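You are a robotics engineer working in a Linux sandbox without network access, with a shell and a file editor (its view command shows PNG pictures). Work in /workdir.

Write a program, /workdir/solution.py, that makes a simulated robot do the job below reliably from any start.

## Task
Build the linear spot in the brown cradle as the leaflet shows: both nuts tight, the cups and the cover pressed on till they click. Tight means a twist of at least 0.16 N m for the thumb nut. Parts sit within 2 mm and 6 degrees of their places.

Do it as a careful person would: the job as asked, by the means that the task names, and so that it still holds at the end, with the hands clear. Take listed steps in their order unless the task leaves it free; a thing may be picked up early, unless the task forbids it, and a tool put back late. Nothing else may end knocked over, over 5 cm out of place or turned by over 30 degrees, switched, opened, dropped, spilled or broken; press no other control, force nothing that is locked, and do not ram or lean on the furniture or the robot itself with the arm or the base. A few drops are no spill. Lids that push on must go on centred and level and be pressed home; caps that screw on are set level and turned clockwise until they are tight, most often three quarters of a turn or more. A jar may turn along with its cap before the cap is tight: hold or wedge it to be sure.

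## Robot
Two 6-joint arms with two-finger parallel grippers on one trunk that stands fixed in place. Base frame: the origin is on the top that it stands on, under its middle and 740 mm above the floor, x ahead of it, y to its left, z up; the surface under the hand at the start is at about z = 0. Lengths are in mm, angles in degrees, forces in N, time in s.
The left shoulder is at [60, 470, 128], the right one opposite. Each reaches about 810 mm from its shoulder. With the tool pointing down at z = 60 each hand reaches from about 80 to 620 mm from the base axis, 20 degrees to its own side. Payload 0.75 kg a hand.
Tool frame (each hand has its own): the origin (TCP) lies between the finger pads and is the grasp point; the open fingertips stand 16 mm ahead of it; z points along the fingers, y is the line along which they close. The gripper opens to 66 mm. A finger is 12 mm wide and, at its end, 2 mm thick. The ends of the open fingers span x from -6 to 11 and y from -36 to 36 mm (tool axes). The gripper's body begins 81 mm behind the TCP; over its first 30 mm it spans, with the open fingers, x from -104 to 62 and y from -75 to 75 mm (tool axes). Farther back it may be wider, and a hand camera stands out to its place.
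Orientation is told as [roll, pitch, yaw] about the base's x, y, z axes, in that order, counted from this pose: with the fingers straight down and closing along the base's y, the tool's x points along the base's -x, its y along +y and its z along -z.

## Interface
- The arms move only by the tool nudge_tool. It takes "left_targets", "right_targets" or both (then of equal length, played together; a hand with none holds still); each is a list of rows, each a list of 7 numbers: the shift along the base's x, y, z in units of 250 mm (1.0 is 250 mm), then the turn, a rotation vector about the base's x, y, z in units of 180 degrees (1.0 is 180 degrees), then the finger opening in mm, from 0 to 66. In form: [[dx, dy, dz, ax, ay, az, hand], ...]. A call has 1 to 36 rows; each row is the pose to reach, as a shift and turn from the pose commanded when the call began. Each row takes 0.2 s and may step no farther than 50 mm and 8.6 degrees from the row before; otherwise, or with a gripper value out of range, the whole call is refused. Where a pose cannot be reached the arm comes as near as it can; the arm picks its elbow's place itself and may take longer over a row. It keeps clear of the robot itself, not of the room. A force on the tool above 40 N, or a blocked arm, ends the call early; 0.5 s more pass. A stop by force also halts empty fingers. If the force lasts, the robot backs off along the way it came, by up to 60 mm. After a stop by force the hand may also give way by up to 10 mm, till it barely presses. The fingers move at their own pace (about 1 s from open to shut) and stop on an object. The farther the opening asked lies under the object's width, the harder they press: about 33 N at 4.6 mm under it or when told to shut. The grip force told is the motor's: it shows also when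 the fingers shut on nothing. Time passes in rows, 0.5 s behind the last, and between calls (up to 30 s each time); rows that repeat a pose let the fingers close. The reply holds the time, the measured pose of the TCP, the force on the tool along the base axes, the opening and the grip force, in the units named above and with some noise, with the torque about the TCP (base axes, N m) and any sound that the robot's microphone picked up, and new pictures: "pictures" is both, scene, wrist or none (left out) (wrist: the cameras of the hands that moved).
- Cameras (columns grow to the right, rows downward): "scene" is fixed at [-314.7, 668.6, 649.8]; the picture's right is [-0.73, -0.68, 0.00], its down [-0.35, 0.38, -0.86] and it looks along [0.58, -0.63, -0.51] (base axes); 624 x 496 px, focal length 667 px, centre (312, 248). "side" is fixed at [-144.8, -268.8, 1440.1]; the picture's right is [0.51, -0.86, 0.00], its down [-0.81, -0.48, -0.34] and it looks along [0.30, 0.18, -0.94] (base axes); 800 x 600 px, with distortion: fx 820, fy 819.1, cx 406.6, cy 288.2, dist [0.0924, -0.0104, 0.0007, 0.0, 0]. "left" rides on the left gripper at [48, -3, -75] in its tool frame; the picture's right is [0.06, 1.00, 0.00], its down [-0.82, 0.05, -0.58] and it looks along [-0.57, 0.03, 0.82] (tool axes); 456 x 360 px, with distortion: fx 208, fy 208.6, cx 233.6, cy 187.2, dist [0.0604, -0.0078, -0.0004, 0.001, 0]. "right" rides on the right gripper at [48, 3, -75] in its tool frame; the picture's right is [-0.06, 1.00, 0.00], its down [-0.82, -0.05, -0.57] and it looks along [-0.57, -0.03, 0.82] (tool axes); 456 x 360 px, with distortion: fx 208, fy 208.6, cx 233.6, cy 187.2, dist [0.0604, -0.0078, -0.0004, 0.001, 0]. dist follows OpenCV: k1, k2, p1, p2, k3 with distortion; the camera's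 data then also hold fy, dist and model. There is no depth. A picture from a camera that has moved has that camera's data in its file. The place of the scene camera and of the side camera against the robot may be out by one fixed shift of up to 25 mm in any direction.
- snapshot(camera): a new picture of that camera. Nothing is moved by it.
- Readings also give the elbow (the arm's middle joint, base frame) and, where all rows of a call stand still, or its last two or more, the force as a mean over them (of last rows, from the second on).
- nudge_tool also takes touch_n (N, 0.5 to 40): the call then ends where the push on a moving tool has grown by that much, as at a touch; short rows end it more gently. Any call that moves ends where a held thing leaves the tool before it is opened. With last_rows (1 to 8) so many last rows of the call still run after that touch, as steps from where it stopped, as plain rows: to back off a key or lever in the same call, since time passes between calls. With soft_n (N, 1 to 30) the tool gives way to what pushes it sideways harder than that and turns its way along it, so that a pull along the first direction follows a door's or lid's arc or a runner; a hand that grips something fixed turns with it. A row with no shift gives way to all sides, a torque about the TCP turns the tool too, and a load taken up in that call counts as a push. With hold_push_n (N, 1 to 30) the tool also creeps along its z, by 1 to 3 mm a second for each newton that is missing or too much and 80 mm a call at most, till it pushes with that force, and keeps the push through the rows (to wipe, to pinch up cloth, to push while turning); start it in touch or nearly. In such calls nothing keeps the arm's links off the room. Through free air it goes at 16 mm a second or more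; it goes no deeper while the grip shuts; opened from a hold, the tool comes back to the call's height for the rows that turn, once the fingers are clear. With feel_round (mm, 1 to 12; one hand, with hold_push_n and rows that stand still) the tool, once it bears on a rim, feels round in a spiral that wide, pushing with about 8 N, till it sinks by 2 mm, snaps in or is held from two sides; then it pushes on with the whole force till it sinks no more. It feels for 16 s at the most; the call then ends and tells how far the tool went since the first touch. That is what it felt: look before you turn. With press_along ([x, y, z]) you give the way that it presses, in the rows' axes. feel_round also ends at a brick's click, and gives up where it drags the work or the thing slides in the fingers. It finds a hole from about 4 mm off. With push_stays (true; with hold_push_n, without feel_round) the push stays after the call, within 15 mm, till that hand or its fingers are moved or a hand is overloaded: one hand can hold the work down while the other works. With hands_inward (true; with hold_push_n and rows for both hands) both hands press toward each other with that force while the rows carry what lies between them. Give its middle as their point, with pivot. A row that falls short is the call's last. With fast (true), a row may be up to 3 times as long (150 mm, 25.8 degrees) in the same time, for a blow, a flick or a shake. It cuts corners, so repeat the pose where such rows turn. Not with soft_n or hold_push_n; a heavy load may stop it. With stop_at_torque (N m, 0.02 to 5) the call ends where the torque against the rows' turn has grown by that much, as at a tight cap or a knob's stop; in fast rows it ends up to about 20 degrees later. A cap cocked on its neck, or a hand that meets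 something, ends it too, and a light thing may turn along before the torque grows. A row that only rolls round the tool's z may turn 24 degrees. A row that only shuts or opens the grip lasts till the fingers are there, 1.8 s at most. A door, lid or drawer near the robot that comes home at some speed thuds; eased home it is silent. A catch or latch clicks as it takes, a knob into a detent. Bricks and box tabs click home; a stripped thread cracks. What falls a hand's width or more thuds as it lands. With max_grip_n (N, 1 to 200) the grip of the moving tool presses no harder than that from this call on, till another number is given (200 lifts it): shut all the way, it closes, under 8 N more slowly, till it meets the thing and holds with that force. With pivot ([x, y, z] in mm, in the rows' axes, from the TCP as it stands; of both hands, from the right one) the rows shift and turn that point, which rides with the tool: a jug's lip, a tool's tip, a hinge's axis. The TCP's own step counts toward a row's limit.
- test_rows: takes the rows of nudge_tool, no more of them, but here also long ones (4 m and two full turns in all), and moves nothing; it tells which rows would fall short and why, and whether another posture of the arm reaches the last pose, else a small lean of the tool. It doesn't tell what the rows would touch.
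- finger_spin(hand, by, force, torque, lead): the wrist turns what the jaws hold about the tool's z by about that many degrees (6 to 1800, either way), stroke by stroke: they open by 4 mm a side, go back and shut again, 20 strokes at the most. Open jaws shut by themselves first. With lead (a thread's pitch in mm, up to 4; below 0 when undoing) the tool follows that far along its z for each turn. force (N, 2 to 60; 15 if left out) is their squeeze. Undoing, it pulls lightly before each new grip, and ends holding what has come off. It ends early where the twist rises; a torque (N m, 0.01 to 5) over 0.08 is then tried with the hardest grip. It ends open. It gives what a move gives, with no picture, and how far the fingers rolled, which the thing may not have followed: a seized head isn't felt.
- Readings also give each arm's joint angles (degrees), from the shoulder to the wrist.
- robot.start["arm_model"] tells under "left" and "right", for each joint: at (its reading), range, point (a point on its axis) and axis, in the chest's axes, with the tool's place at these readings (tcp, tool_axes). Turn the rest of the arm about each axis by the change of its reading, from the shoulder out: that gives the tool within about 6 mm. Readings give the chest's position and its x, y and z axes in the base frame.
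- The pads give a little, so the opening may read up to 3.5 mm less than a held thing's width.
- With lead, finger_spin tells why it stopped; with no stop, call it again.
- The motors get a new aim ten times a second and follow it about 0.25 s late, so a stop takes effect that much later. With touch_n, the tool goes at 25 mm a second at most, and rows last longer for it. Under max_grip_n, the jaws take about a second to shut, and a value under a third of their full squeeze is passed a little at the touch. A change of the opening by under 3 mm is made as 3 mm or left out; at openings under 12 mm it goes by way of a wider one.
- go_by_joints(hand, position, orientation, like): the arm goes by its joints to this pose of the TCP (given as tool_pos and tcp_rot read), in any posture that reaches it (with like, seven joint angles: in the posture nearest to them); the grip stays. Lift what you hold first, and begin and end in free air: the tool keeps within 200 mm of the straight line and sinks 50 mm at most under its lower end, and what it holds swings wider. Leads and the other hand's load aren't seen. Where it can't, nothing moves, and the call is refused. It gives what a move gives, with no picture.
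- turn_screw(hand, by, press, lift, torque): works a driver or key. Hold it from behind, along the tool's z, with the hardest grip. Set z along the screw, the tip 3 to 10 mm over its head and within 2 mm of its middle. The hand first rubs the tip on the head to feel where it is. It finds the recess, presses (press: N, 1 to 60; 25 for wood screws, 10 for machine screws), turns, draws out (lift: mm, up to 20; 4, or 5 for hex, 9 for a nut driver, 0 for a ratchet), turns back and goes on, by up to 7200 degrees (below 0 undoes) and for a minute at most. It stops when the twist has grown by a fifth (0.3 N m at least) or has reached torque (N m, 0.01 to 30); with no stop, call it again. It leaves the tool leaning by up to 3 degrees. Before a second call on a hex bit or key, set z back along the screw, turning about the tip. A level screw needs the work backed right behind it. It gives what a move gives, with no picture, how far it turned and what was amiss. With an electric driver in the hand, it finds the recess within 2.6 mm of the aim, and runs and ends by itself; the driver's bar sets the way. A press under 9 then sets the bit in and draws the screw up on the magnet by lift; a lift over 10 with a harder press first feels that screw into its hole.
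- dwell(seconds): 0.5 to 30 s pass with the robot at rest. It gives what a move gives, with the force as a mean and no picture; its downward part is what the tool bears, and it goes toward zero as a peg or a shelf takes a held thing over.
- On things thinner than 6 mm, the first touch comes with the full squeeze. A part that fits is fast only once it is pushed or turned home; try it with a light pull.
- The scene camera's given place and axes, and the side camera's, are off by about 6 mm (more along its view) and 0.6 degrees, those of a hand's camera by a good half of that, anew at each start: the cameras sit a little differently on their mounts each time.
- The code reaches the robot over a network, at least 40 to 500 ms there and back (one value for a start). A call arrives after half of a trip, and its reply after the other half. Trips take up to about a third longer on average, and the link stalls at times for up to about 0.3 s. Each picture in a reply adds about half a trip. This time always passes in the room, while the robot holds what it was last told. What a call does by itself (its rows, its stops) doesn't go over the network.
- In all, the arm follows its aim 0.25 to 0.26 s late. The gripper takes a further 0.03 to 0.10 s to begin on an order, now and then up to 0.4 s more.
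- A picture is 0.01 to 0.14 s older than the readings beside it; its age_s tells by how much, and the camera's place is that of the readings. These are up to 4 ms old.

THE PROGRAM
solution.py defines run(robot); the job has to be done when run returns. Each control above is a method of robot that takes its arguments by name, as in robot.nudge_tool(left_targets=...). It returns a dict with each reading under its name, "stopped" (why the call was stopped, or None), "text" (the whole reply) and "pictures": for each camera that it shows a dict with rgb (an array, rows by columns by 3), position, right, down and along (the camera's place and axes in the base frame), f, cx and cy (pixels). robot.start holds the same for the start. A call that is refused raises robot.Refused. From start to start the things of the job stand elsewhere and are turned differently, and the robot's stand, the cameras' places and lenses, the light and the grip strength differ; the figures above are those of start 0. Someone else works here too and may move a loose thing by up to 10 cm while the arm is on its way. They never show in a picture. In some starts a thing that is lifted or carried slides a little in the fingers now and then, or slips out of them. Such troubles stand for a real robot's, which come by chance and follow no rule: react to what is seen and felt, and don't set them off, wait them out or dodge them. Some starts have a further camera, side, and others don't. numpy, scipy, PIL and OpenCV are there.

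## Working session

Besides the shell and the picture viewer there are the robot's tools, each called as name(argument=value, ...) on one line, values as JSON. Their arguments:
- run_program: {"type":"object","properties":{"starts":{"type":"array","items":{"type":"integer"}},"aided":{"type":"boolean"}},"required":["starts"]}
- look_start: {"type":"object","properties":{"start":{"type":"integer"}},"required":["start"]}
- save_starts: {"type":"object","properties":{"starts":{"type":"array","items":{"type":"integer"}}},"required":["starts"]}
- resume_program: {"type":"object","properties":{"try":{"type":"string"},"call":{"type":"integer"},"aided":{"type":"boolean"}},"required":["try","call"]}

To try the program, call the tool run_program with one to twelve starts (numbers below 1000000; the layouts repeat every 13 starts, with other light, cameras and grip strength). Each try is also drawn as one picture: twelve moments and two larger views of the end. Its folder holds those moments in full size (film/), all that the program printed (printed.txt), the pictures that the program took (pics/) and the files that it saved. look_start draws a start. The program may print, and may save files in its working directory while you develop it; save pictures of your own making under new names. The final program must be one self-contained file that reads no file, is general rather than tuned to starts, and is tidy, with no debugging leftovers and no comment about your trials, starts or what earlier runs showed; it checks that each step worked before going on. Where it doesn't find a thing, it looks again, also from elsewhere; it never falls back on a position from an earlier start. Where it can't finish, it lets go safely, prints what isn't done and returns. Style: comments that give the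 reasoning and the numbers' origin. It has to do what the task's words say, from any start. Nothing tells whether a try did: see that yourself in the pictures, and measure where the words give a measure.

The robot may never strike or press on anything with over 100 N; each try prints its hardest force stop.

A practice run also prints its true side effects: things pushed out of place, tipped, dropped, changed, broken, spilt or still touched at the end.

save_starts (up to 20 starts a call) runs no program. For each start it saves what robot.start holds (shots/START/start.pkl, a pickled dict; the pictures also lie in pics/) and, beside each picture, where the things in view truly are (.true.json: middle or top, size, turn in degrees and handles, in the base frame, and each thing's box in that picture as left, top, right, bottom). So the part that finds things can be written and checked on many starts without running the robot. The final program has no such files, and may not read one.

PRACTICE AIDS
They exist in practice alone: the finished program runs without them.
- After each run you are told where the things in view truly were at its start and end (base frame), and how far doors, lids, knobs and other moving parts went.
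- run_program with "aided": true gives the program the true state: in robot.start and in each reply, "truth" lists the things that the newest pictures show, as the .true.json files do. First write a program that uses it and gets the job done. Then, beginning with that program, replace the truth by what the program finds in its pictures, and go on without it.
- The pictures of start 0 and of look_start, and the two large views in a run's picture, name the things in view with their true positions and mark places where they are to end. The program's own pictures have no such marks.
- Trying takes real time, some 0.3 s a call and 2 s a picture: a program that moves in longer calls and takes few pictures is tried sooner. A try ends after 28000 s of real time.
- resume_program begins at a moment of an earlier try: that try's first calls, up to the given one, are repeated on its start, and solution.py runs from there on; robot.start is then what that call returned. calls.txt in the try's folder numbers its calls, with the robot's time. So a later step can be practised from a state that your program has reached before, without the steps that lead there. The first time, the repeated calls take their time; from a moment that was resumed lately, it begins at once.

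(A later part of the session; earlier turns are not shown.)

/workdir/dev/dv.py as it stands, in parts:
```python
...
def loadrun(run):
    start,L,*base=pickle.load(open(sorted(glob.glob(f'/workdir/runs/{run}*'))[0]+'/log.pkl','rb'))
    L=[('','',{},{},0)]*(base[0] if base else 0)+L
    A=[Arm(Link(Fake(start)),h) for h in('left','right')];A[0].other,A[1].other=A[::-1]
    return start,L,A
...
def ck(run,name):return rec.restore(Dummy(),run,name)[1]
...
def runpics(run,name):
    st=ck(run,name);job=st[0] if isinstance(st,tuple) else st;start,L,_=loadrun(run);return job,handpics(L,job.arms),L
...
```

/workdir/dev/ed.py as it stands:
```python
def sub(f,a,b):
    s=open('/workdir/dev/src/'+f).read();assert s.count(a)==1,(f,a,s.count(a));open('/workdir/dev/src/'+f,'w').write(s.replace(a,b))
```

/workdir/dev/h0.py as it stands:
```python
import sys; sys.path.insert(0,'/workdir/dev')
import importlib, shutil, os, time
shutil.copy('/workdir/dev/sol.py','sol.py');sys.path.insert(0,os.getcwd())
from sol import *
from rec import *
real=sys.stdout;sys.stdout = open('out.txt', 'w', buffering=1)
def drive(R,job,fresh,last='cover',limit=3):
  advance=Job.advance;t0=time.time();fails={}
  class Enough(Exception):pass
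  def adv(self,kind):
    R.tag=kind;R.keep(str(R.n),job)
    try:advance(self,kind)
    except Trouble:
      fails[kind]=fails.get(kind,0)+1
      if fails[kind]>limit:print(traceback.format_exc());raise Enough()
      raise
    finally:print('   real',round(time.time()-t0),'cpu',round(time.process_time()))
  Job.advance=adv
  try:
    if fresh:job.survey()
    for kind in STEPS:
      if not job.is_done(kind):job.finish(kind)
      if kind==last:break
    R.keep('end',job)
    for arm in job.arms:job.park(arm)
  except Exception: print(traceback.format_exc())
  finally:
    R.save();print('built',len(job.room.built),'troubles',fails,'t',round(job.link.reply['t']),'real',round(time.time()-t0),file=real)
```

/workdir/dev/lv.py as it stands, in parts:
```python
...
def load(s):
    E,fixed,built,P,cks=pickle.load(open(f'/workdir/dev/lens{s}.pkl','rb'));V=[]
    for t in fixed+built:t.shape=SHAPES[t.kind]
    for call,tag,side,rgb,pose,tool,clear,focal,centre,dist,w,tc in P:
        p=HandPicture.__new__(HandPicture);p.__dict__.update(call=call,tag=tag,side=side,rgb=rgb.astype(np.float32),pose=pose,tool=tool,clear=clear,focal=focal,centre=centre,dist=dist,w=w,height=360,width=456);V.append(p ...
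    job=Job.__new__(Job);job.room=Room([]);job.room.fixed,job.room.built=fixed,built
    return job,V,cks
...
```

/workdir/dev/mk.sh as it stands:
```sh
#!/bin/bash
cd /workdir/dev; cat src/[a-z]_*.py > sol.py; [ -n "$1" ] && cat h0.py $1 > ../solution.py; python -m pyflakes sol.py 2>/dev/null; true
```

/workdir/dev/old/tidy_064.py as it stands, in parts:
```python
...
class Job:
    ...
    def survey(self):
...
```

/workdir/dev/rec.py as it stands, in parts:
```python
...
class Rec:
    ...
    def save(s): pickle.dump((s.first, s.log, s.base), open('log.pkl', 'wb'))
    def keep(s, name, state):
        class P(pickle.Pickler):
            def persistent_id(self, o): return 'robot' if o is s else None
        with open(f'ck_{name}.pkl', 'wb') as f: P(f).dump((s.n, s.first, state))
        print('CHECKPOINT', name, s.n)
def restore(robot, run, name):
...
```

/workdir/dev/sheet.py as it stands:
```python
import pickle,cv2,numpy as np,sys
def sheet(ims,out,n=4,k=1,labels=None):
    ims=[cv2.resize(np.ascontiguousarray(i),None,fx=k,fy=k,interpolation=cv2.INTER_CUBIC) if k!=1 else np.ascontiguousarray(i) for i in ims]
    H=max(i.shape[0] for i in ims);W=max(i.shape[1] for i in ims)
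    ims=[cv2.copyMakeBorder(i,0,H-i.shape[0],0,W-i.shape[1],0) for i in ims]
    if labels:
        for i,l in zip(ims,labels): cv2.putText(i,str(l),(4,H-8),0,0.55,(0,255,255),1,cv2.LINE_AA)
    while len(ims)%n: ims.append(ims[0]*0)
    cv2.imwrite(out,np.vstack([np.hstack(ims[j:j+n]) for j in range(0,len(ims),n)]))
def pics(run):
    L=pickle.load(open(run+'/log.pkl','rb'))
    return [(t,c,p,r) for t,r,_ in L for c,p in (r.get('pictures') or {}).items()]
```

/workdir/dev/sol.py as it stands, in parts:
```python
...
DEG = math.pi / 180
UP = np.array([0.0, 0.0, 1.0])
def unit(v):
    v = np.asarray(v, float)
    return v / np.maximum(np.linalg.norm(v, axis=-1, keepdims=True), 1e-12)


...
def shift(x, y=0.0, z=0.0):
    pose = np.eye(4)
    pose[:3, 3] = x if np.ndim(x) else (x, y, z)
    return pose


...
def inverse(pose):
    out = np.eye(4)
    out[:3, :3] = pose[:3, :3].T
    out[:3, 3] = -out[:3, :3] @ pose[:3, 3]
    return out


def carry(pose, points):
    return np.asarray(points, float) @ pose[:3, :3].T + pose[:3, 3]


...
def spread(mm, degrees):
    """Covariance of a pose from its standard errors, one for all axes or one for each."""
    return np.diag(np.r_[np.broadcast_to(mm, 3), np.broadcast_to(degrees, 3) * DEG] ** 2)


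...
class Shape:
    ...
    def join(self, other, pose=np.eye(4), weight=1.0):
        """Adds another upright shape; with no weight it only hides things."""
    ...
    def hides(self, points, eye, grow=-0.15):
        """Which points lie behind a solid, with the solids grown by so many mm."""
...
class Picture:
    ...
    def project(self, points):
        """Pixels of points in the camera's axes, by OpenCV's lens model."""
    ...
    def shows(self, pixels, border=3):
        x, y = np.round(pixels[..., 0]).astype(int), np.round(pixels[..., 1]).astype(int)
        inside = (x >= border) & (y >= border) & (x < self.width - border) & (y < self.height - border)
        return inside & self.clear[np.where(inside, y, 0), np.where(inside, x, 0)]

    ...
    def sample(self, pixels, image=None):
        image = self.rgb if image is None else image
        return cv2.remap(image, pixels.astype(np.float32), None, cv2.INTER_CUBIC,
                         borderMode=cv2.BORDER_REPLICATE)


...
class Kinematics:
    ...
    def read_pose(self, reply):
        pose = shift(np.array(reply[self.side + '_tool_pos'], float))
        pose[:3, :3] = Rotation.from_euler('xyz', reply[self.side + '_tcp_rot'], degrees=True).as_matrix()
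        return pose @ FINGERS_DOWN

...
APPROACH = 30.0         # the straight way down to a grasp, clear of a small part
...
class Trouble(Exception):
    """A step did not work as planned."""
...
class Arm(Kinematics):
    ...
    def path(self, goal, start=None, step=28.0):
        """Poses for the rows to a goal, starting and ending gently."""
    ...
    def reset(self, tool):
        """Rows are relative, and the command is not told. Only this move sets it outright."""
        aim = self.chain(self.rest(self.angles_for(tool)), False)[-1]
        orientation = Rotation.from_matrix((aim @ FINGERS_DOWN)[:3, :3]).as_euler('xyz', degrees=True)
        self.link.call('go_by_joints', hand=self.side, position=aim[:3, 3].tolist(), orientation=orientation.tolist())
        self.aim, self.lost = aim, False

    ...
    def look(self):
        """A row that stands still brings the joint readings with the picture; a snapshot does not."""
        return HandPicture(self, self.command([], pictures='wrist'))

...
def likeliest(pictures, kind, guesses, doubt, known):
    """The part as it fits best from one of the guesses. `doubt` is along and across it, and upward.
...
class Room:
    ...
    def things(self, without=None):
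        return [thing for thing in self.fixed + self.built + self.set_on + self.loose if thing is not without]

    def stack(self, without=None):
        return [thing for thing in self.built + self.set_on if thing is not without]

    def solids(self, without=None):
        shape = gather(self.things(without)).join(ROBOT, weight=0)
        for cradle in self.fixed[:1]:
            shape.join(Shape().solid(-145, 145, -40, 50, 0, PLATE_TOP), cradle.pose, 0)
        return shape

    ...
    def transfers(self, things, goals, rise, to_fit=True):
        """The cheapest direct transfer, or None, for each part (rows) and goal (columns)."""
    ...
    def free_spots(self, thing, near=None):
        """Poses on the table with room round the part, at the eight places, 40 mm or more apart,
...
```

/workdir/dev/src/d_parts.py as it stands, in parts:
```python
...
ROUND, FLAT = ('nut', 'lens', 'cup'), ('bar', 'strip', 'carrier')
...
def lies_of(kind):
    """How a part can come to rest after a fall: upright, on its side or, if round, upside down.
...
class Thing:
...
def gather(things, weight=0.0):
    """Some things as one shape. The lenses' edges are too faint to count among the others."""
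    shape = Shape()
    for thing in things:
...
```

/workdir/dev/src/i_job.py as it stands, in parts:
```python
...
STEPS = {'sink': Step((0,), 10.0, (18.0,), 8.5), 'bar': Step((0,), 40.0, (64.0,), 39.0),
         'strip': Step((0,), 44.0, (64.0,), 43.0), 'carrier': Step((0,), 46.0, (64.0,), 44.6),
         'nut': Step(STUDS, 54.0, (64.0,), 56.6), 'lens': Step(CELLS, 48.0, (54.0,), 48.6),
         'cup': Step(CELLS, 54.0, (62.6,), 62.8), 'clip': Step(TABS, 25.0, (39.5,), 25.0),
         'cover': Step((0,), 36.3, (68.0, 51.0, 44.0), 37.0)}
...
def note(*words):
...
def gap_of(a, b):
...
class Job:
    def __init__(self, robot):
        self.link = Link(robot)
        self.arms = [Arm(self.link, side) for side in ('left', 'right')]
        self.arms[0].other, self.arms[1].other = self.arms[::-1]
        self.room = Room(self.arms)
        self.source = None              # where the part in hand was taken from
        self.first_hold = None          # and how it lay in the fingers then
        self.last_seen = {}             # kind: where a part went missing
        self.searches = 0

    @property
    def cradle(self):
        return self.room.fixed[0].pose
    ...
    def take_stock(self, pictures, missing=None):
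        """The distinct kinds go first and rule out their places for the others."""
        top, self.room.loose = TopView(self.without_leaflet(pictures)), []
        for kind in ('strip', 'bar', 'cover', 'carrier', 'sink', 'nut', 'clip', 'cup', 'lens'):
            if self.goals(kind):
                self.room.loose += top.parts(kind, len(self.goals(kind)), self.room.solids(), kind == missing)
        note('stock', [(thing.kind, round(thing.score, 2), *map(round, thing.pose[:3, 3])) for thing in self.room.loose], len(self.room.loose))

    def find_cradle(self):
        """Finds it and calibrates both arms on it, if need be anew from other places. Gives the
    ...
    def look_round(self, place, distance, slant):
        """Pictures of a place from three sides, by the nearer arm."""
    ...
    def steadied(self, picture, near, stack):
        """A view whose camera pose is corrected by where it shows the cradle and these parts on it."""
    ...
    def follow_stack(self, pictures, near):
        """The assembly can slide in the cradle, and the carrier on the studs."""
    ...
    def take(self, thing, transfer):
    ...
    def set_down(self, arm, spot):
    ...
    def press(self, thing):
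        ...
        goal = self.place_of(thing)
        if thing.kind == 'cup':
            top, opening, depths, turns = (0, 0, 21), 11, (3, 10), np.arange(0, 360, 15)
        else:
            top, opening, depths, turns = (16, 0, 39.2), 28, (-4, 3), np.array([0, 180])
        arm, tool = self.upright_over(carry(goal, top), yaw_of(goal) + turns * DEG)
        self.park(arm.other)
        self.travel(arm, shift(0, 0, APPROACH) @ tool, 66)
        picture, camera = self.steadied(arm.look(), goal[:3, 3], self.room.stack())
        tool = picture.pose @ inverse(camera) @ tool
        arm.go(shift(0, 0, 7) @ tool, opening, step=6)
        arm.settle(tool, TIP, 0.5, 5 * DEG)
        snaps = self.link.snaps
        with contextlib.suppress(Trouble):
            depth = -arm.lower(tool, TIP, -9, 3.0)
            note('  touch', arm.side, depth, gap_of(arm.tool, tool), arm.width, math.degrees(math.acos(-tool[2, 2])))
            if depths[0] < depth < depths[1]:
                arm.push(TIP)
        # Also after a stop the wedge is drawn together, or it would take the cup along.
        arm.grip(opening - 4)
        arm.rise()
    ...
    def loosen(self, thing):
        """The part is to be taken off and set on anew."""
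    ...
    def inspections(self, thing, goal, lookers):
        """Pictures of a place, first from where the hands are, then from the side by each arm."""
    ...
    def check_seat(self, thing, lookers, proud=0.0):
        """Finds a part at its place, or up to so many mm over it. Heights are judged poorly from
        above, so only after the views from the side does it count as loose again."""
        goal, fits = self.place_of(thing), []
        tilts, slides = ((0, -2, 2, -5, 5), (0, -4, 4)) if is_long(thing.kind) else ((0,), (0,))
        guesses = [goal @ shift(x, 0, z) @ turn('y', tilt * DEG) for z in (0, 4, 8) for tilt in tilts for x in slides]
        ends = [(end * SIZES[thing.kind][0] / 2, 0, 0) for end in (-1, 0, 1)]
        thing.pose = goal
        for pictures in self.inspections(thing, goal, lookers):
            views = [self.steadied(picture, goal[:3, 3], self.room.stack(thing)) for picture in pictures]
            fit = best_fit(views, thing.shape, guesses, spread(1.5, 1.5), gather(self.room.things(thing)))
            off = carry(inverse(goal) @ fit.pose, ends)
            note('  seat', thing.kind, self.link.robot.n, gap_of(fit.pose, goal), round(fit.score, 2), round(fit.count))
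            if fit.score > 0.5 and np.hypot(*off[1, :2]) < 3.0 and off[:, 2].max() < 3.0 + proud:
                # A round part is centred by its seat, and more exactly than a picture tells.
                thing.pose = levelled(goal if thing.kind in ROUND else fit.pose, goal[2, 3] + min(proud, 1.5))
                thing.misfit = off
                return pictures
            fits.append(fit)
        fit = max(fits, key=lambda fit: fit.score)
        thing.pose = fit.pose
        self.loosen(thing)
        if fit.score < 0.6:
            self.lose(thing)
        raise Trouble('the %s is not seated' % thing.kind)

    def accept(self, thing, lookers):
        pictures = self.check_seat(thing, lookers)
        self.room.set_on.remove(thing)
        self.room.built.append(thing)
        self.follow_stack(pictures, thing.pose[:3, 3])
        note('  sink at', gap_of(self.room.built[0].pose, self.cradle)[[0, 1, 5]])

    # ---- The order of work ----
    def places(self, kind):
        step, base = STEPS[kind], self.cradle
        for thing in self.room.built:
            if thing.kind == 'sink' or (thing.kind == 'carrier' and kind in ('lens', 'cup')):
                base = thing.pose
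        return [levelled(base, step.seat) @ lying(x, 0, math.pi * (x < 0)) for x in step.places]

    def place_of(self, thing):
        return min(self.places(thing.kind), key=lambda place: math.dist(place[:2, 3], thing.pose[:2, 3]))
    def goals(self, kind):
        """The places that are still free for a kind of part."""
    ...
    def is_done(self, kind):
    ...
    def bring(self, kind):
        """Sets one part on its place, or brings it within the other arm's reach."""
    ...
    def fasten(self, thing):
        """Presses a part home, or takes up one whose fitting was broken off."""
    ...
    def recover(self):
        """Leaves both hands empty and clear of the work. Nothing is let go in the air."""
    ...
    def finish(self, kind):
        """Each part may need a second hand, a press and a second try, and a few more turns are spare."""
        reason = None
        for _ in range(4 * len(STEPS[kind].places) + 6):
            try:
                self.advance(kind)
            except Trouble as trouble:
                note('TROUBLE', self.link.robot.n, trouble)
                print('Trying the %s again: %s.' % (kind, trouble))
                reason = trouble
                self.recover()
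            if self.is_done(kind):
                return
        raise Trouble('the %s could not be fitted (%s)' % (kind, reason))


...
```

View /workdir/dev/v/a.png

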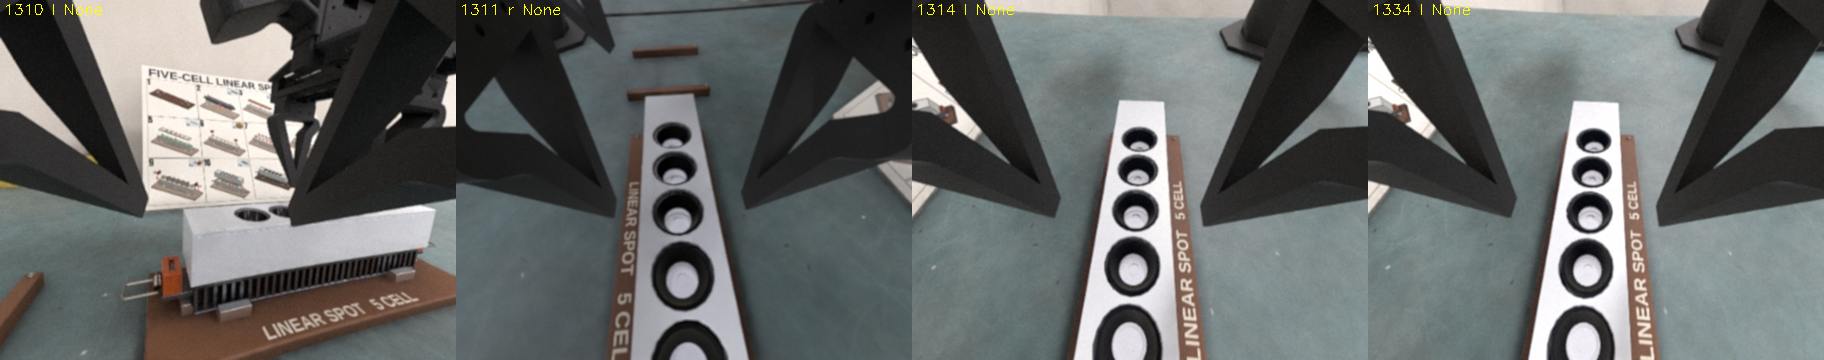

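```bash
cd /workdir/dev; cat > t64.py <<'E'
from dv import *
import io,contextlib
rows=[]
for s in sys.argv[1:]:
    run='063_start'+s;d=f'/workdir/runs/{run}';txt=open(d+'/out.txt').read().split('\n')
    cks=sorted(int(f.split('ck_')[1][:-4]) for f in glob.glob(d+'/ck_*.pkl') if 'end' not in f)
    job,V,L=runpics(run,str(cks[-1]));by={p.call:p for p in V}
    seats=[(l.split()[1],int(l.split()[2])) for l in txt if l.startswith('  seat ')]
    for kind,n in seats:
        if kind not in('lens','cup'):continue
        J=ck(run,str(min(c for c in cks if c>=n)));p=by[n]
        cups=[t for t in J.room.things() if t.kind=='cup' and t.pose[2,3]>40]
        for goal in J.places('lens'):
            has=[t for t in J.room.built if t.kind=='lens' and math.dist(t.pose[:2,3],goal[:2,3])<12]
            cup=[t for t in cups if math.dist(t.pose[:2,3],goal[:2,3])<12]
            pts=carry(goal,[(x,y,15 if cup else 6) for x in(-3,0,3) for y in(-3,0,3)])
            eye=p.pose[:3,3];ang=math.degrees(math.acos(unit(eye-pts[4])[2]))
            px=p.project(carry(inverse(p.pose),pts))
            hid=gather([t for t in J.room.things() if math.dist(t.pose[:2,3],goal[:2,3])>12 and t.kind in ROUND]).hides(pts,eye,1.5)
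            ok=p.shows(px)&~hid
            if ok.all():
                b=np.median(p.sample(px[None])[0][:,1])/p.arm.table_colour[1]
                rows.append((int(s),n,len(has),len(cup),ang,np.log(b)))
R=np.array(rows);pickle.dump(R,open('/tmp/cells%s.pkl'%sys.argv[1],'wb'))
E
(python t64.py 78 79 80 81 82 83 & sleep 1; python t64.py 84 85 86 87 88 89; wait); python - <<'E'
import pickle,numpy as np
R=np.vstack([pickle.load(open(f'/tmp/cells{s}.pkl','rb')) for s in(78,84)])
for has,cup in((0,0),(1,0),(1,1)):
  for a,b in((0,20),(20,30),(30,38),(38,46),(46,55),(55,90)):
    m=(R[:,2]==has)&(R[:,3]==cup)&(R[:,4]>=a)&(R[:,4]<b)
    if m.any():print(has,cup,a,b,m.sum(),np.round(np.percentile(R[m,5],[0,5,50,95,100]),2))
E
python - <<'E'
import cv2,numpy as np
for n,pts in((1005,None),(1127,None)):
    im=cv2.imread(f'/workdir/runs/064_start94/pics/{n}_right.png')[::-1,::-1]
    print(n,np.median(im.reshape(-1,3),0), im[250,224],im[310,240],im[280,40])
E
```

```text
0 0 0 20 27 [-1.26 -1.15 -0.48 -0.26 -0.13]
0 0 20 30 34 [-1.08 -1.05 -0.74 -0.25 -0.24]
0 0 30 38 13 [-0.97 -0.92 -0.7  -0.47 -0.43]
0 0 38 46 14 [-0.76 -0.73 -0.47 -0.4  -0.39]
0 0 46 55 13 [-0.8  -0.8  -0.52 -0.45 -0.45]
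1 0 0 20 73 [0.31 0.43 0.51 0.62 0.66]
1 0 20 30 32 [0.44 0.44 0.5  0.59 0.66]
1 0 30 38 40 [0.42 0.43 0.52 0.62 0.74]
1 0 38 46 36 [0.38 0.4  0.47 0.55 0.58]
1 0 46 55 46 [0.24 0.28 0.39 0.51 0.6 ]
1 0 55 90 6 [0.2  0.22 0.32 0.47 0.49]
1 1 0 20 68 [0.41 0.44 0.52 0.61 0.63]
1 1 20 30 150 [0.37 0.41 0.49 0.6  0.66]
1 1 30 38 93 [0.03 0.25 0.41 0.51 0.57]
1 1 38 46 55 [-0.88 -0.36  0.22  0.36  0.41]
1 1 46 55 39 [-1.57 -1.52 -0.67 -0.05  0.05]
1 1 55 90 11 [-1.56 -1.52 -1.29 -1.17 -1.15]
1005 [93. 96. 88.] [37 40 42] [201 198 201] [103 106  95]
1127 [88. 91. 88.] [20 26 28] [ 12  81 114] [103 106  95]
```

```bash
cd /workdir/dev; cat > /tmp/e.py <<'E'
from ed import sub
sub('i_job.py','''        self.searches = 0

''','''        self.searches = 0
        self.suspects = []              # lenses whose cells have looked empty

''')
sub('i_job.py','''        picture, camera = self.steadied(arm.look(), goal[:3, 3], self.room.stack())
''','''        picture, camera = self.steadied(arm.look(), goal[:3, 3], self.room.stack())
        self.count_lenses([picture])
        if self.suspects:
            raise Trouble('a lens has left its cell')
''')
sub('i_job.py','''        for pictures in self.inspections(thing, goal, lookers):
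''','''        for pictures in self.inspections(thing, goal, lookers):
            if thing.kind == 'cup':
                self.count_lenses(pictures)
''')
sub('i_job.py','''    # ---- The order of work ----
''','''    # ---- A jolt can throw lenses out of their cells till the cups are pressed on ----
    def cup_over(self, lens):
        return next((thing for thing in self.room.things()
                     if thing.kind == 'cup' and math.dist(thing.pose[:2, 3], lens.pose[:2, 3]) < 12), None)

    def open_lenses(self):
        built = self.room.built
        return [thing for thing in built if thing.kind == 'lens' and self.cup_over(thing) not in built]

    def is_gone(self, lens, picture):
        """A lens is half as bright again as the table, an empty cell darker than the table. The points
        lie in the cell's mouth, or on the lens's top, which a cup shows up to 36 degrees off its axis."""
        cup, eye = self.cup_over(lens), picture.pose[:3, 3]
        points = carry(lens.pose, [(x, y, 15 if cup else 6) for x in (0, -3, 3) for y in (0, -3, 3)])
        pixels = picture.project(carry(inverse(picture.pose), points))
        beside = gather([thing for thing in self.room.things(lens) if thing.kind in ROUND and thing is not cup])
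        shown = picture.shows(pixels).all() and not beside.hides(points, eye, 1.5).any()
        steep = cup is None or unit(eye - points[0])[2] > math.cos(36 * DEG)
        return shown and steep and np.median(picture.sample(pixels[None])[..., 1]) < 0.95 * picture.arm.table_colour[1]

    def count_lenses(self, pictures):
        self.suspects += [lens for lens in self.open_lenses() for picture in pictures if self.is_gone(lens, picture)]

    def clear_away(self, thing):
        """Takes a part off the assembly and sets it on the table."""
        options = self.room.transfers([thing], self.room.free_spots(thing), APPROACH, False)[0]
        if not any(options):
            raise Trouble('neither arm can take the %s off' % thing.kind)
        if thing in self.room.set_on:
            self.loosen(thing)
        transfer = min(filter(None, options), key=lambda transfer: transfer.cost)
        self.take(thing, transfer)
        self.set_down(transfer.arm, transfer.goal)

    def review(self, lens):
        """A near look at a bare cell. Its lens may be seated, gone, or lie on it any way up."""
        mouth = shift(carry(lens.pose, (0, 0, 6)))
        pictures = self.look_round(mouth[:3, 3] + 7 * UP, 140, 0.8)
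        doubt, known = spread((2, 2, 0.4), (1, 1, 10)), self.room.solids(lens)
        seated = likeliest(pictures, 'lens', [lens.pose], doubt, known)
        strayed = likeliest(pictures, 'lens', mouth @ lies_of('lens'), doubt, known)
        note('  review', self.link.robot.n, lens.pose[:3, 3], [self.is_gone(lens, picture) for picture in pictures], seated.score, gap_of(seated.pose, lens.pose), strayed.score, strayed.pose[:3, 3], strayed.pose[:3, 2])
        if any(self.is_gone(lens, picture) for picture in pictures):
            self.room.built.remove(lens)
        elif strayed.score > max(0.62, seated.score + 0.05):
            self.room.built.remove(lens)
            self.room.loose.append(strayed)

    def review_lenses(self):
        """Bares the doubtful cells and looks at all bare ones, since the same jolt has hit them."""
        for lens in self.open_lenses():
            cup = self.cup_over(lens)
            if cup in self.room.loose or (cup and lens in self.suspects):
                self.clear_away(cup)
        for lens in self.open_lenses():
            if self.cup_over(lens) is None:
                self.review(lens)
        self.suspects = []

    # ---- The order of work ----
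''')
sub('i_job.py','''        if self.goals(kind):
            self.bring(kind)
        else:
            self.fasten(self.room.set_on[0])
''','''        if self.suspects:
            self.review_lenses()
        elif self.goals(kind):
            self.bring(kind)
        else:
            self.fasten(next(thing for thing in self.room.set_on if thing.kind == kind))
''')
sub('i_job.py','''        for _ in range(4 * len(STEPS[kind].places) + 6):
            try:
''','''        for _ in range(4 * len(STEPS[kind].places) + 6):
            if kind == 'cup' and not self.is_done('lens'):
                self.finish('lens')
            try:
''')
E
PYTHONPATH=.:$PYTHONPATH python /tmp/e.py; grep -n "LANDINGS =" -B1 -A1 src/*.py; grep -n "^def lies_of" -A12 src/*.py | cut -d- -f3-; cat ../runs/064_start94/pics/919_right.json | head -c 900; echo; grep -c . ../runs/064_start94/calls.txt; ls ../runs/064_start94/pics | sed 's/_.*//' | sort -n | uniq | tail -1; python - <<'E'
from dv import *
start,L,_=loadrun('063_start89')
mine=[i+1 for i,l in enumerate(L) if l[3].get('pictures')]
fs=sorted({int(os.path.basename(f).split('_')[0]) for f in glob.glob('/workdir/runs/063_start89/pics/*.png')})
print(len(mine),len(fs),len(L));print(list(zip(mine,fs[len(fs)-len(mine):]))[::12])
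E
```

```text
src/d_parts.py-7-PLATE_TOP, CARRIER_TOP = 10.0, 54.0
src/d_parts.py:8:LANDINGS = (0.0, PLATE_TOP, CARRIER_TOP)        # the heights at which a dropped part can come to rest
src/d_parts.py-9-
src/d_parts.py:138:def lies_of(kind):
    """How a part can come to rest after a fall: upright, on its side or, if round, upside down.
    A lens can also lie on its taper."""
    if kind in ROUND:
        sides = [rolled(kind, lean) for lean in ((90, 59) if kind == 'lens' else (90,))]
        turned = [turn('z', yaw * DEG) @ lie for lie in sides for yaw in range(0, 360, 30)]
        return [np.eye(4), rolled(kind, 180)] + turned
    return [np.eye(4)] + [turn('z', yaw) @ rolled(kind, 90) for yaw in (0, math.pi) if kind in ('sink', 'cover')]


class Thing:
    def __init__(self, kind, pose, score=1.0):
        self.kind, self.pose, self.score = kind, pose, score
{"position": [348.7, -83.8, 179.2], "right": [-0.8211, 0.5698, 0.034], "down": [0.418, 0.5596, 0.7157], "along": [0.3888, 0.6018, -0.6976], "f": 208.0, "cx": 233.6, "cy": 187.2, "fy": 208.6, "dist": [0.0604, -0.0078, -0.0004, 0.001, 0], "model": "radial", "age_s": 0.039}
1776
1854
269 270 1416
[(4, 5), (28, 35), (53, 66), (79, 99), (112, 138), (167, 201), (216, 254), (272, 315), (317, 362), (448, 500), (592, 650), (643, 702), (696, 756), (744, 805), (811, 874), (852, 916), (918, 983), (1065, 1133), (1119, 1188), (1194, 1264), (1258, 1329), (1321, 1393), (1357, 1430)]
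```

```bash
cd /workdir/dev; python - <<'E'
T=[(int(l.split()[0]),float(l.split()[1]),l.split()[3]) for l in open('/workdir/runs/064_start94/calls.txt')]
print(' '.join('%d:%.1f%s'%(b[0],b[1]-a[1],'' if b[2]=='nudge_tool' else 'J') for a,b in zip(T,T[1:]) if 812<b[0]<875))
E
python - <<'E'
from dv import *
start,L,_=loadrun('063_start89')
T=[(int(l.split()[0]),float(l.split()[1]),l.split()[3]) for l in open('/workdir/runs/063_start89/calls.txt')]
print(' '.join('%d:%.1f%s'%(b[0],b[1]-a[1],'P' if L[b[0]-1][3].get('pictures') else '') for a,b in zip(T,T[1:]) if 760<b[0]<830))
E
```

```text
813:6.8 814:5.5 815:0.9 816:1.1 817:1.9 818:0.9 819:1.5 820:3.3 821:3.3 822:3.3 823:3.3 824:3.3 825:3.3 826:1.3 827:1.2 828:1.3 829:0.9 830:2.1 831:0.9 832:4.7 833:0.8 834:2.0 835:0.9 836:3.4 837:3.3 838:0.9 839:3.4 840:3.3 841:3.2 842:3.3 843:3.3 844:3.3 845:3.2 846:3.3 847:3.3 848:1.3 849:1.2 850:1.4 851:2.1 852:1.5 853:0.9 854:4.8 855:0.9 856:6.0 857:6.7 858:0.9 859:1.1 860:2.0 861:7.0 862:5.7 863:0.9 864:1.1 865:1.9 866:0.9 867:3.4 868:3.2 869:3.3 870:3.3 871:3.3 872:3.2 873:1.3 874:1.3
761:2.0 762:1.2 763:0.7P 764:6.5 765:5.4 766:0.8P 767:1.0 768:1.7 769:0.8P 770:1.4 771:3.2 772:3.3 773:3.2 774:3.2 775:1.1 776:1.2 777:1.2 778:0.7P 779:2.0 780:0.8P 781:5.1 782:0.7P 783:1.8 784:0.8P 785:3.3 786:3.1 787:0.8P 788:3.3 789:3.1 790:3.4 791:3.2 792:3.2 793:3.1 794:3.2 795:3.2 796:3.1 797:3.2 798:3.2 799:3.1 800:1.2 801:1.3 802:1.0 803:1.9 804:1.2 805:0.8P 806:6.1 807:5.4 808:0.7P 809:1.0 810:1.8 811:0.8P 812:3.2 813:3.1 814:1.2 815:1.2 816:1.1 817:0.8P 818:2.0 819:0.8P 820:4.2 821:0.8P 822:1.6 823:0.8P 824:0.8P 825:3.3 826:3.1 827:1.2 828:1.2 829:0.9
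```

save_starts(starts=[94])

```text
shots/94: start.pkl, pics/000_scene.true.json, pics/000_right.true.json, pics/000_left.true.json, pics/000_side.true.json
```

```bash
cd /workdir/dev; cat > y3.py <<'E'
def run(robot):
  R=Rec(robot,2);first=pickle.load(open('/workdir/shots/94/start.pkl','rb'));now=R.start;R.start=R.first=first
  job=Job(R);job.link.reply=now
  try:job.survey()
  except Exception:print(traceback.format_exc())
  R.keep('survey',job);R.save();print('surveyed',len(job.room.loose),file=real)
E
./mk.sh y3.py
```

```text
(no output)
```

resume_program(try="064_start94", call=2)

```text
start 94: the program ran to its end; ended at 212 s after 98 calls; force stops 0; side effects: none; picture: runs/066_start94/film.png
truly, at the start (base frame, mm): heat sink middle [218.0, 367.0, 27.0], turned -95.0 degrees; copper bar middle [357.0, 332.0, 16.0], turned -86.0 degrees; led strip middle [412.0, 345.0, 15.0], turned -90.0 degrees; lens carrier middle [462.0, 312.0, 4.0], turned 90.0 degrees; spring clip middle [429.0, -149.0, 8.0], turned 57.0 degrees; spring clip middle [189.0, -88.0, 8.0], turned -75.0 degrees; cell lens middle [344.0, -167.0, 8.0], turned 20.0 degrees; cell lens middle [287.0, 178.0, 8.0], turned -98.0 degrees; cell lens middle [364.0, -313.0, 8.0], turned 115.0 degrees; cell lens middle [383.0, -507.0, 8.0], turned 85.0 degrees; thumb nut middle [250.0, -2.0, 7.0], turned -138.0 degrees; thumb nut middle [135.0, 50.0, 7.0], turned -103.0 degrees; glare cup middle [209.0, -345.0, 10.0], turned 40.0 degrees; glare cup middle [288.0, -431.0, 10.0], turned 121.0 degrees; glare cup middle [443.0, -427.0, 10.0], turned 26.0 degrees; glare cup middle [476.0, -255.0, 10.0], turned 168.0 degrees
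truly, at the end (base frame, mm): heat sink middle [218.0, 367.0, 27.0], turned -95.0 degrees; copper bar middle [357.0, 332.0, 16.0], turned -86.0 degrees; led strip middle [412.0, 345.0, 15.0], turned -90.0 degrees; lens carrier middle [462.0, 312.0, 4.0], turned 90.0 degrees; spring clip middle [429.0, -149.0, 8.0], turned 57.0 degrees; spring clip middle [189.0, -88.0, 8.0], turned -75.0 degrees; cell lens middle [344.0, -167.0, 8.0], turned 20.0 degrees; cell lens middle [287.0, 178.0, 8.0], turned -98.0 degrees; cell lens middle [364.0, -313.0, 8.0], turned 115.0 degrees; cell lens middle [440.0, -15.0, 8.0], turned 75.0 degrees; cell lens middle [383.0, -507.0, 8.0], turned 85.0 degrees; thumb nut middle [250.0, -2.0, 7.0], turned -138.0 degrees; thumb nut middle [135.0, 50.0, 7.0], turned -103.0 degrees; glare cup middle [209.0, -345.0, 10.0], turned 40.0 degrees; glare cup middle [288.0, -431.0, 10.0], turned 121.0 degrees; glare cup middle [443.0, -427.0, 10.0], turned 26.0 degrees
surveyed 19
```

```bash
cd /workdir/dev; cat ../runs/064_start94/pics/883_right.json | head -c 60; echo; grep stock ../runs/066_start94/out.txt; cat > y2.py <<'E'
def run(robot):
  R,job=restore(robot,'066_start94','survey');R.base=853;job.link.reply=robot.start;room=job.room
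  at=np.array(json.load(open('/workdir/runs/064_start94/pics/883_right.json'))['position'])
  cups=[t for t in room.loose if t.kind=='cup'];cup=min(cups,key=lambda t:math.dist(t.pose[:2,3],at[:2]))
  room.loose=[t for t in room.loose if t.kind in('cup','clip','cover') and t is not cup]
  for kind in('sink','bar','strip','carrier','nut','lens'):
    room.built+=[Thing(kind,p) for p in job.places(kind)]
  cup.pose=min(job.places('cup'),key=lambda p:p[1,3]);room.set_on=[cup]
  for arm in job.arms:arm.aim=arm.read_pose(robot.start);arm.opening=66;arm.reset(arm.tool)
  arm=job.arms[1]
  try:
    job.follow_stack([arm.look()],cup.pose[:3,3]);job.check_seat(cup,[arm],1.5)
  except Trouble as e:print('TROUBLE',e);job.recover()
  print('suspects',[t.pose[:3,3] for t in job.suspects])
  drive(R,job,False,'cup',7)
import json
E
./mk.sh y2.py
```

```text
{"position": [205.4, -412.5, 93.4], "right": [-0.9947, 0.091
stock [('strip', 0.98, 418, 346, 15), ('bar', 0.97, 363, 333, 14), ('cover', 0.96, 598, -246, 0), ('carrier', 0.99, 467, 314, 0), ('sink', 0.91, 224, 367, 0), ('nut', 0.97, 141, 51, 0), ('nut', 0.97, 256, -1, 0), ('clip', 0.98, 192, -73, 0), ('clip', 0.96, 428, -159, 0), ('cup', 0.99, 89, -142, 0), ('cup', 0.99, 449, -426, 0), ('cup', 0.98, 482, -254, 0), ('cup', 0.98, 215, -344, 0), ('cup', 0.97, 294, -430, 0), ('lens', 0.99, 446, -14, 0), ('lens', 0.98, 370, -312, 0), ('lens', 0.98, 350, -165, 0), ('lens', 0.98, 293, 179, 0), ('lens', 0.96, 390, -506, -1)] 19
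```

resume_program(try="064_start94", call=853)

```text
start 94: the program ran to its end; ended at 3217 s after 419 calls; force stops 0; side effects: none; picture: runs/067_start94/film.png
truly, at the start (base frame, mm): heat sink middle [218.0, 367.0, 27.0], turned -95.0 degrees; copper bar middle [357.0, 332.0, 16.0], turned -86.0 degrees; led strip middle [412.0, 345.0, 15.0], turned -90.0 degrees; lens carrier middle [462.0, 312.0, 4.0], turned 90.0 degrees; spring clip middle [429.0, -149.0, 8.0], turned 57.0 degrees; spring clip middle [189.0, -88.0, 8.0], turned -75.0 degrees; cell lens middle [344.0, -167.0, 8.0], turned 20.0 degrees; cell lens middle [287.0, 178.0, 8.0], turned -98.0 degrees; cell lens middle [364.0, -313.0, 8.0], turned 115.0 degrees; cell lens middle [383.0, -507.0, 8.0], turned 85.0 degrees; thumb nut middle [250.0, -2.0, 7.0], turned -138.0 degrees; thumb nut middle [135.0, 50.0, 7.0], turned -103.0 degrees; glare cup middle [209.0, -345.0, 10.0], turned 40.0 degrees; glare cup middle [288.0, -431.0, 10.0], turned 121.0 degrees; glare cup middle [443.0, -427.0, 10.0], turned 26.0 degrees; glare cup middle [476.0, -255.0, 10.0], turned 168.0 degrees
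truly, at the end (base frame, mm): heat sink middle [380.0, 40.0, 37.0], turned -90.0 degrees; copper bar middle [380.0, 40.0, 42.0], turned -90.0 degrees; led strip middle [380.0, 40.0, 45.0], turned -90.0 degrees; lens carrier middle [380.0, 39.0, 50.0], turned 90.0 degrees; spring clip middle [429.0, -149.0, 8.0], turned 57.0 degrees; spring clip middle [189.0, -88.0, 8.0], turned -75.0 degrees; cell lens middle [380.0, 103.0, 55.0], turned -133.0 degrees; cell lens middle [233.0, 68.0, 10.0], turned -163.0 degrees; cell lens middle [302.0, -151.0, 8.0], turned 124.0 degrees; cell lens middle [380.0, 38.0, 55.0], turned 161.0 degrees; thumb nut middle [380.0, -58.0, 61.0], turned -89.0 degrees; thumb nut middle [380.0, 138.0, 61.0], turned -141.0 degrees; glare cup middle [140.0, -1.0, 10.0], turned -35.0 degrees; glare cup middle [288.0, -431.0, 10.0], turned 121.0 degrees; glare cup middle [443.0, -427.0, 10.0], turned 26.0 degrees; glare cup middle [476.0, -255.0, 10.0], turned 168.0 degrees
built 8 troubles {'lens': 8} t 3217 real 633
```

```bash
cd /workdir/dev; grep -v "aligned\|real " ../runs/067_start94/out.txt | cut -c1-200 | head -150
```

```text
  seat cup 858 [-0.16  0.87  4.16  3.55  2.13  0.01] 0.87 59
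  seat cup 860 [ 0.42  0.42  5.88  6.85  5.69 -0.07] 0.96 60
  seat cup 863 [ 0.76 -0.77  6.24  3.57  4.87  0.04] 0.88 52
TROUBLE the cup is not seated
suspects [array([386.06,   8.26,  48.  ]), array([386.  ,  72.26,  48.  ]), array([386.06,   8.26,  48.  ]), array([386.  ,  72.26,  48.  ]), array([386.06,   8.26,  48.  ])]
CHECKPOINT 865 865
  refit cup [ 0.51  0.52  0.36  0.27 -0.43  0.64] 0.9 59
  refit cup [-0.13 -0.27  0.12  0.09 -0.27  0.12] 0.93 60
  at grasp [-0.42  0.6  -0.47  0.13  0.81 -0.27]
  in hand [ 0.11  0.62  0.23 -1.22  0.02  0.27] 0.96 39 27.0
  in hand [-0.26 -0.12  0.45 -0.48  0.32  0.  ] 0.97 38 27.0
  in hand [ 0.21 -0.01 -0.43 -0.34 -0.14  0.  ] 0.99 38 26.8
  lowered to -1.5 892 [ 0.7   0.15  0.99 -0.24 -0.39  0.03] [-0.7, 1.8, -0.7]
  review 901 [386.1  -23.74  48.  ] [False, False, False] 0.4660876560011234 [-0.76  0.42  1.26  0.03 -0.03  2.16] 0.7731858300591707 [386.29 -23.33  69.18] [-0. -0. -1.]
  review 908 [386.06   8.26  48.  ] [True, True, True] 0.24640844085897756 [ 2.96  4.04  0.09 -0.1   0.1  -0.03] 0.422000733307924 [376.54   8.87  63.63] [ 1.   -0.06 -0.  ]
  review 914 [386.03  40.26  48.  ] [False, False, False] 0.897058284997564 [-0.81 -0.36 -0.68  0.06 -0.29  2.87] 0.713826669216629 [386.33  39.72  68.4 ] [ 0.   -0.01 -1.  ]
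  review 920 [386.    72.26  48.  ] [True, True, True] 0.26119299669488333 [-2.78 -3.69  0.27  0.15  0.    0.12] 0.3777962640610308 [376.47  72.25  63.58] [ 1.   -0.04  0.  ]
  review 926 [385.96 104.26  48.  ] [False, False, False] 0.5731863202909858 [-0.01 -0.3   0.48 -0.53 -0.05 -0.15] 0.7685067650083246 [386.08 104.25  68.74] [-0.  0. -1.]
CHECKPOINT 926 926
LENS 926 2286 right False 1.3 [386.29 -23.33  69.18] [273.6  -26.3   12.34] tilt 132 9.0
  refit lens [-0.   -0.46 -0.09 -0.01  0.05  0.  ] 0.86 22
  refit lens [ 0.4  -3.91  0.13 -0.03  0.   -0.  ] 0.67 18
  at grasp [-0.36  0.49 -0.21 -0.28  0.04  0.56]
  in hand [-1.36  0.28  0.21  0.08 -0.63  0.37] 0.61 26 19.4
  in hand [ 0.72 -2.97 -2.58 -0.17  0.21 -0.  ] 0.65 23 19.4
  in hand [ 0.66 -9.24  4.16  0.38  0.38  0.01] 0.8 28 19.4
  lowered to 10.844288593305855 952 [-1.1  -3.04  0.63  0.03  0.06 -0.95] [0.7, 3.3, 0.3]
CHECKPOINT 955 955
LENS 955 2350 right False 1.3 [386.08 104.25  68.74] [198.6    3.69  12.36] tilt 132 9.0
  refit lens [-0.21 -0.25 -0.17  0.04  0.02  0.  ] 0.73 20
  refit lens [-1.9   3.06 -1.25  0.12  0.09 -0.  ] 0.68 23
  at grasp [-0.08  0.41 -0.08 -0.89  1.76  0.81]
  in hand [ 2.   -0.23 -0.71  0.12  0.2  -0.13] 0.73 24 17.6
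  in hand [-0.04 -6.47 -0.73 -0.2   0.07 -0.  ] 0.76 22 17.6
  in hand [-1.59 -0.38  1.05 -0.75 -0.29  0.01] 0.49 22 17.6
  lowered to 10.860662884102886 979 [-0.51 -1.36  0.69 -0.51 -0.13 -0.55] [-0.7, -1.7, -0.1]
CHECKPOINT 982 982
  found 990 0.98 [322.54  63.54   0.24] [0.01 0.   1.  ] near [198.73   3.03   0.  ]
  examined 996 0.93 [323.43  63.8   -0.35] axis [-0.01 -0.01  1.  ] was [0.01 0.   1.  ]
LENS 996 2455 left True 4.5 [323.43  63.8   -0.35] [385.96 104.26  48.  ] tilt 3 9.0
  refit lens [-0.22 -0.1   0.03 -0.01 -0.03 -0.  ] 1.0 28
  refit lens [-0.25  0.12 -0.01  0.01 -0.03 -0.  ] 1.0 29
  at grasp [-0.41  0.52  0.91 -0.57  0.11 -0.04]
  in hand [ 0.2   0.67  0.1   0.02  0.05 -0.01] 1.0 15 19.4
  in hand [-0.01 -0.04 -0.02  0.09  0.04 -0.  ] 0.93 15 19.4
  in hand [-0.01  0.04  0.04  0.01  0.11 -0.  ] 1.0 15 19.4
  measured [-0.18  0.25 -0.02 -0.    0.03 -0.  ] 0.93 off [ 1.38  0.03  6.62  0.51 -0.36 -0.11]
  settled 1016 [ 0.3  -0.43  0.06]
  measured [-0.04 -0.49 -0.05  0.09 -0.01  0.  ] 0.83 off [ 0.13  0.08  7.32  0.75 -0.09 -0.05]
  settled 1023 [-0.22 -0.28  0.18]
  lowered to 49.0 1027 [-0.76 -0.64 -4.74 -0.23  0.39  0.12] [0.2, -0.6, -0.8]
  lowered to 48.6 1032 [-0.22 -0.7   0.6  -0.42  0.21 -0.07] [0.1, 1.8, -1.0]
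  seat lens 1037 [0.56 0.34 0.5  0.06 0.   0.01] 1.0 23
  sink at [-0.88 -0.23 -0.02]
CHECKPOINT 1037 1037
stock [('cover', 0.98, 598, -247, 0), ('clip', 0.99, 428, -159, 0), ('clip', 0.98, 192, -73, 0), ('cup', 0.99, 482, -254, 0), ('cup', 0.98, 449, -426, 0), ('cup', 0.97, 146, 0, 0), ('cup', 0.97, 89, -
  examined 1098 0.92 [281.25 -36.34  10.43] axis [-0.96  0.29 -0.01] was [-0.96  0.28 -0.01]
  examined 1106 0.9 [116.73 127.6   10.19] axis [-0.85 -0.53  0.02] was [-0.83 -0.56  0.  ]
  examined 1113 0.88 [216.8   -7.61  15.39] axis [-0. -0. -1.] was [ 0.  0. -1.]
LENS 1113 2756 left False 0.5 [281.25 -36.34  10.43] [ 309.05 -149.05    0.85] tilt 58 9.0
  refit lens [ 0.11  0.    0.33  0.03  0.54 -0.  ] 0.91 29
  refit lens [-0.21  0.02 -0.2  -0.03  0.05 -0.  ] 0.93 29
  at grasp [-2.22 -2.1   1.05  0.85 -0.45  0.44]
  in hand [-0.59  0.    0.06 -0.06 -0.24 -0.1 ] 0.87 19 19.4
  in hand [ 0.    0.01  0.   -0.16  0.01  0.  ] 0.87 19 19.4
  in hand [-0.01 -0.09 -0.03 -0.35  0.02 -0.  ] 0.95 20 19.4
  lowered to -0.6548528394465878 1140 [-0.22  0.14  0.22  0.12 -0.71 -0.08] [0.7, 0.3, 1.3]
CHECKPOINT 1143 1143
TROUBLE 1143 neither arm can set the lens upright
Trying the lens again: neither arm can set the lens upright.
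CHECKPOINT 1145 1145
LENS 1145 2827 right False 0.2 [216.8   -7.61  15.39] [238.7   68.6   12.33] tilt 148 9.0
  refit lens [ 0.08  0.04 -0.05  0.04 -0.05 -0.01] 0.93 17
  refit lens [ 0.08  0.04 -0.06  0.06 -0.05 -0.  ] 0.93 22
  at grasp [ 0.13  0.19  0.07 -0.42  0.5  -0.16]
  in hand [ 0.2  -0.17 -0.12  0.09 -0.3   0.22] 0.93 18 19.4
  in hand [ 0.    0.01 -0.17  0.26 -0.12 -0.  ] 0.91 18 19.4
  in hand [-0.03 -0.03 -0.11  0.63 -0.03 -0.  ] 0.92 16 19.4
  lowered to 10.828569755437961 1171 [-0.03  0.38  0.25  0.01  0.08  0.39] [-0.4, -0.9, 0.5]
CHECKPOINT 1174 1174
  found 1182 0.98 [116.31 128.31  10.33] [-0.82 -0.57  0.  ] near [238.57  68.88   0.  ]
  examined 1188 0.92 [116.81 127.88  10.47] axis [-0.84 -0.54  0.01] was [-0.82 -0.57  0.  ]
TROUBLE 1188 neither arm can set the lens upright
Trying the lens again: neither arm can set the lens upright.
CHECKPOINT 1190 1190
  found 1196 1.0 [241.39  63.77   6.34] [-0.42  0.75  0.52] near [116.81 127.88   0.  ]
  examined 1202 0.97 [242.14  63.25   5.9 ] axis [-0.44  0.74  0.51] was [-0.42  0.75  0.52]
TROUBLE 1202 neither arm can set the lens upright
Trying the lens again: neither arm can set the lens upright.
CHECKPOINT 1204 1204
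  found 1210 0.98 [241.64  63.14   5.85] [-0.41  0.75  0.51] near [242.14  63.25   0.  ]
  examined 1216 0.95 [242.08  63.2    5.78] axis [-0.44  0.74  0.51] was [-0.41  0.75  0.51]
TROUBLE 1216 neither arm can set the lens upright
Trying the lens again: neither arm can set the lens upright.
CHECKPOINT 1218 1218
  found 1224 0.98 [241.82  63.25   5.79] [-0.42  0.75  0.52] near [242.08  63.2    0.  ]
  examined 1230 0.98 [242.16  63.21   5.81] axis [-0.45  0.74  0.51] was [-0.42  0.75  0.52]
TROUBLE 1230 neither arm can set the lens upright
Trying the lens again: neither arm can set the lens upright.
CHECKPOINT 1232 1232
  found 1238 0.99 [242.31  63.47   5.7 ] [-0.48  0.71  0.51] near [242.16  63.21   0.  ]
  examined 1244 0.96 [242.15  63.53   5.93] axis [-0.45  0.73  0.51] was [-0.48  0.71  0.51]
TROUBLE 1244 neither arm can set the lens upright
Trying the lens again: neither arm can set the lens upright.
CHECKPOINT 1246 1246
  found 1252 0.98 [241.51  63.39   6.24] [-0.41  0.75  0.52] near [242.15  63.53   0.  ]
  examined 1258 0.93 [241.67  62.92   5.7 ] axis [-0.39  0.76  0.51] was [-0.41  0.75  0.52]
TROUBLE 1258 neither arm can set the lens upright
Trying the lens again: neither arm can set the lens upright.
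CHECKPOINT 1260 1260
  found 1266 0.97 [242.32  63.57   5.84] [-0.48  0.71  0.52] near [241.67  62.92   0.  ]
  examined 1272 0.96 [241.87  63.05   5.79] axis [-0.42  0.75  0.51] was [-0.48  0.71  0.52]
Traceback (most recent call last):
  File "solution.py", line 12, in adv
    try:advance(self,kind)
        ~~~~~~~^^^^^^^^^^^
  File "/workdir/runs/067_start94/sol.py", line 2199, in advance
    self.bring(kind)
    ~~~~~~~~~~^^^^^^
  File "/workdir/runs/067_start94/sol.py", line 2157, in bring
    thing, transfer, direct = self.choose(kind)
                              ~~~~~~~~~~~^^^^^^
  File "/workdir/runs/067_start94/sol.py", line 2137, in choose
    raise Trouble('neither arm can set the %s upright' % kind)
sol.Trouble: neither arm can set the lens upright

Traceback (most recent call last):
  File "solution.py", line 12, in adv
    try:advance(self,kind)
        ~~~~~~~^^^^^^^^^^^
  File "/workdir/runs/067_start94/sol.py", line 2199, in advance
    self.bring(kind)
    ~~~~~~~~~~^^^^^^
  File "/workdir/runs/067_start94/sol.py", line 2157, in bring
    thing, transfer, direct = self.choose(kind)
                              ~~~~~~~~~~~^^^^^^
  File "/workdir/runs/067_start94/sol.py", line 2137, in choose
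    raise Trouble('neither arm can set the %s upright' % kind)
sol.Trouble: neither arm can set the lens upright

During handling of the above exception, another exception occurred:

Traceback (most recent call last):
  File "solution.py", line 22, in drive
    if not job.is_done(kind):job.finish(kind)
                             ~~~~~~~~~~^^^^^^
  File "/workdir/runs/067_start94/sol.py", line 2247, in finish
    self.finish('lens')
    ~~~~~~~~~~~^^^^^^^^
  File "/workdir/runs/067_start94/sol.py", line 2249, in finish
```

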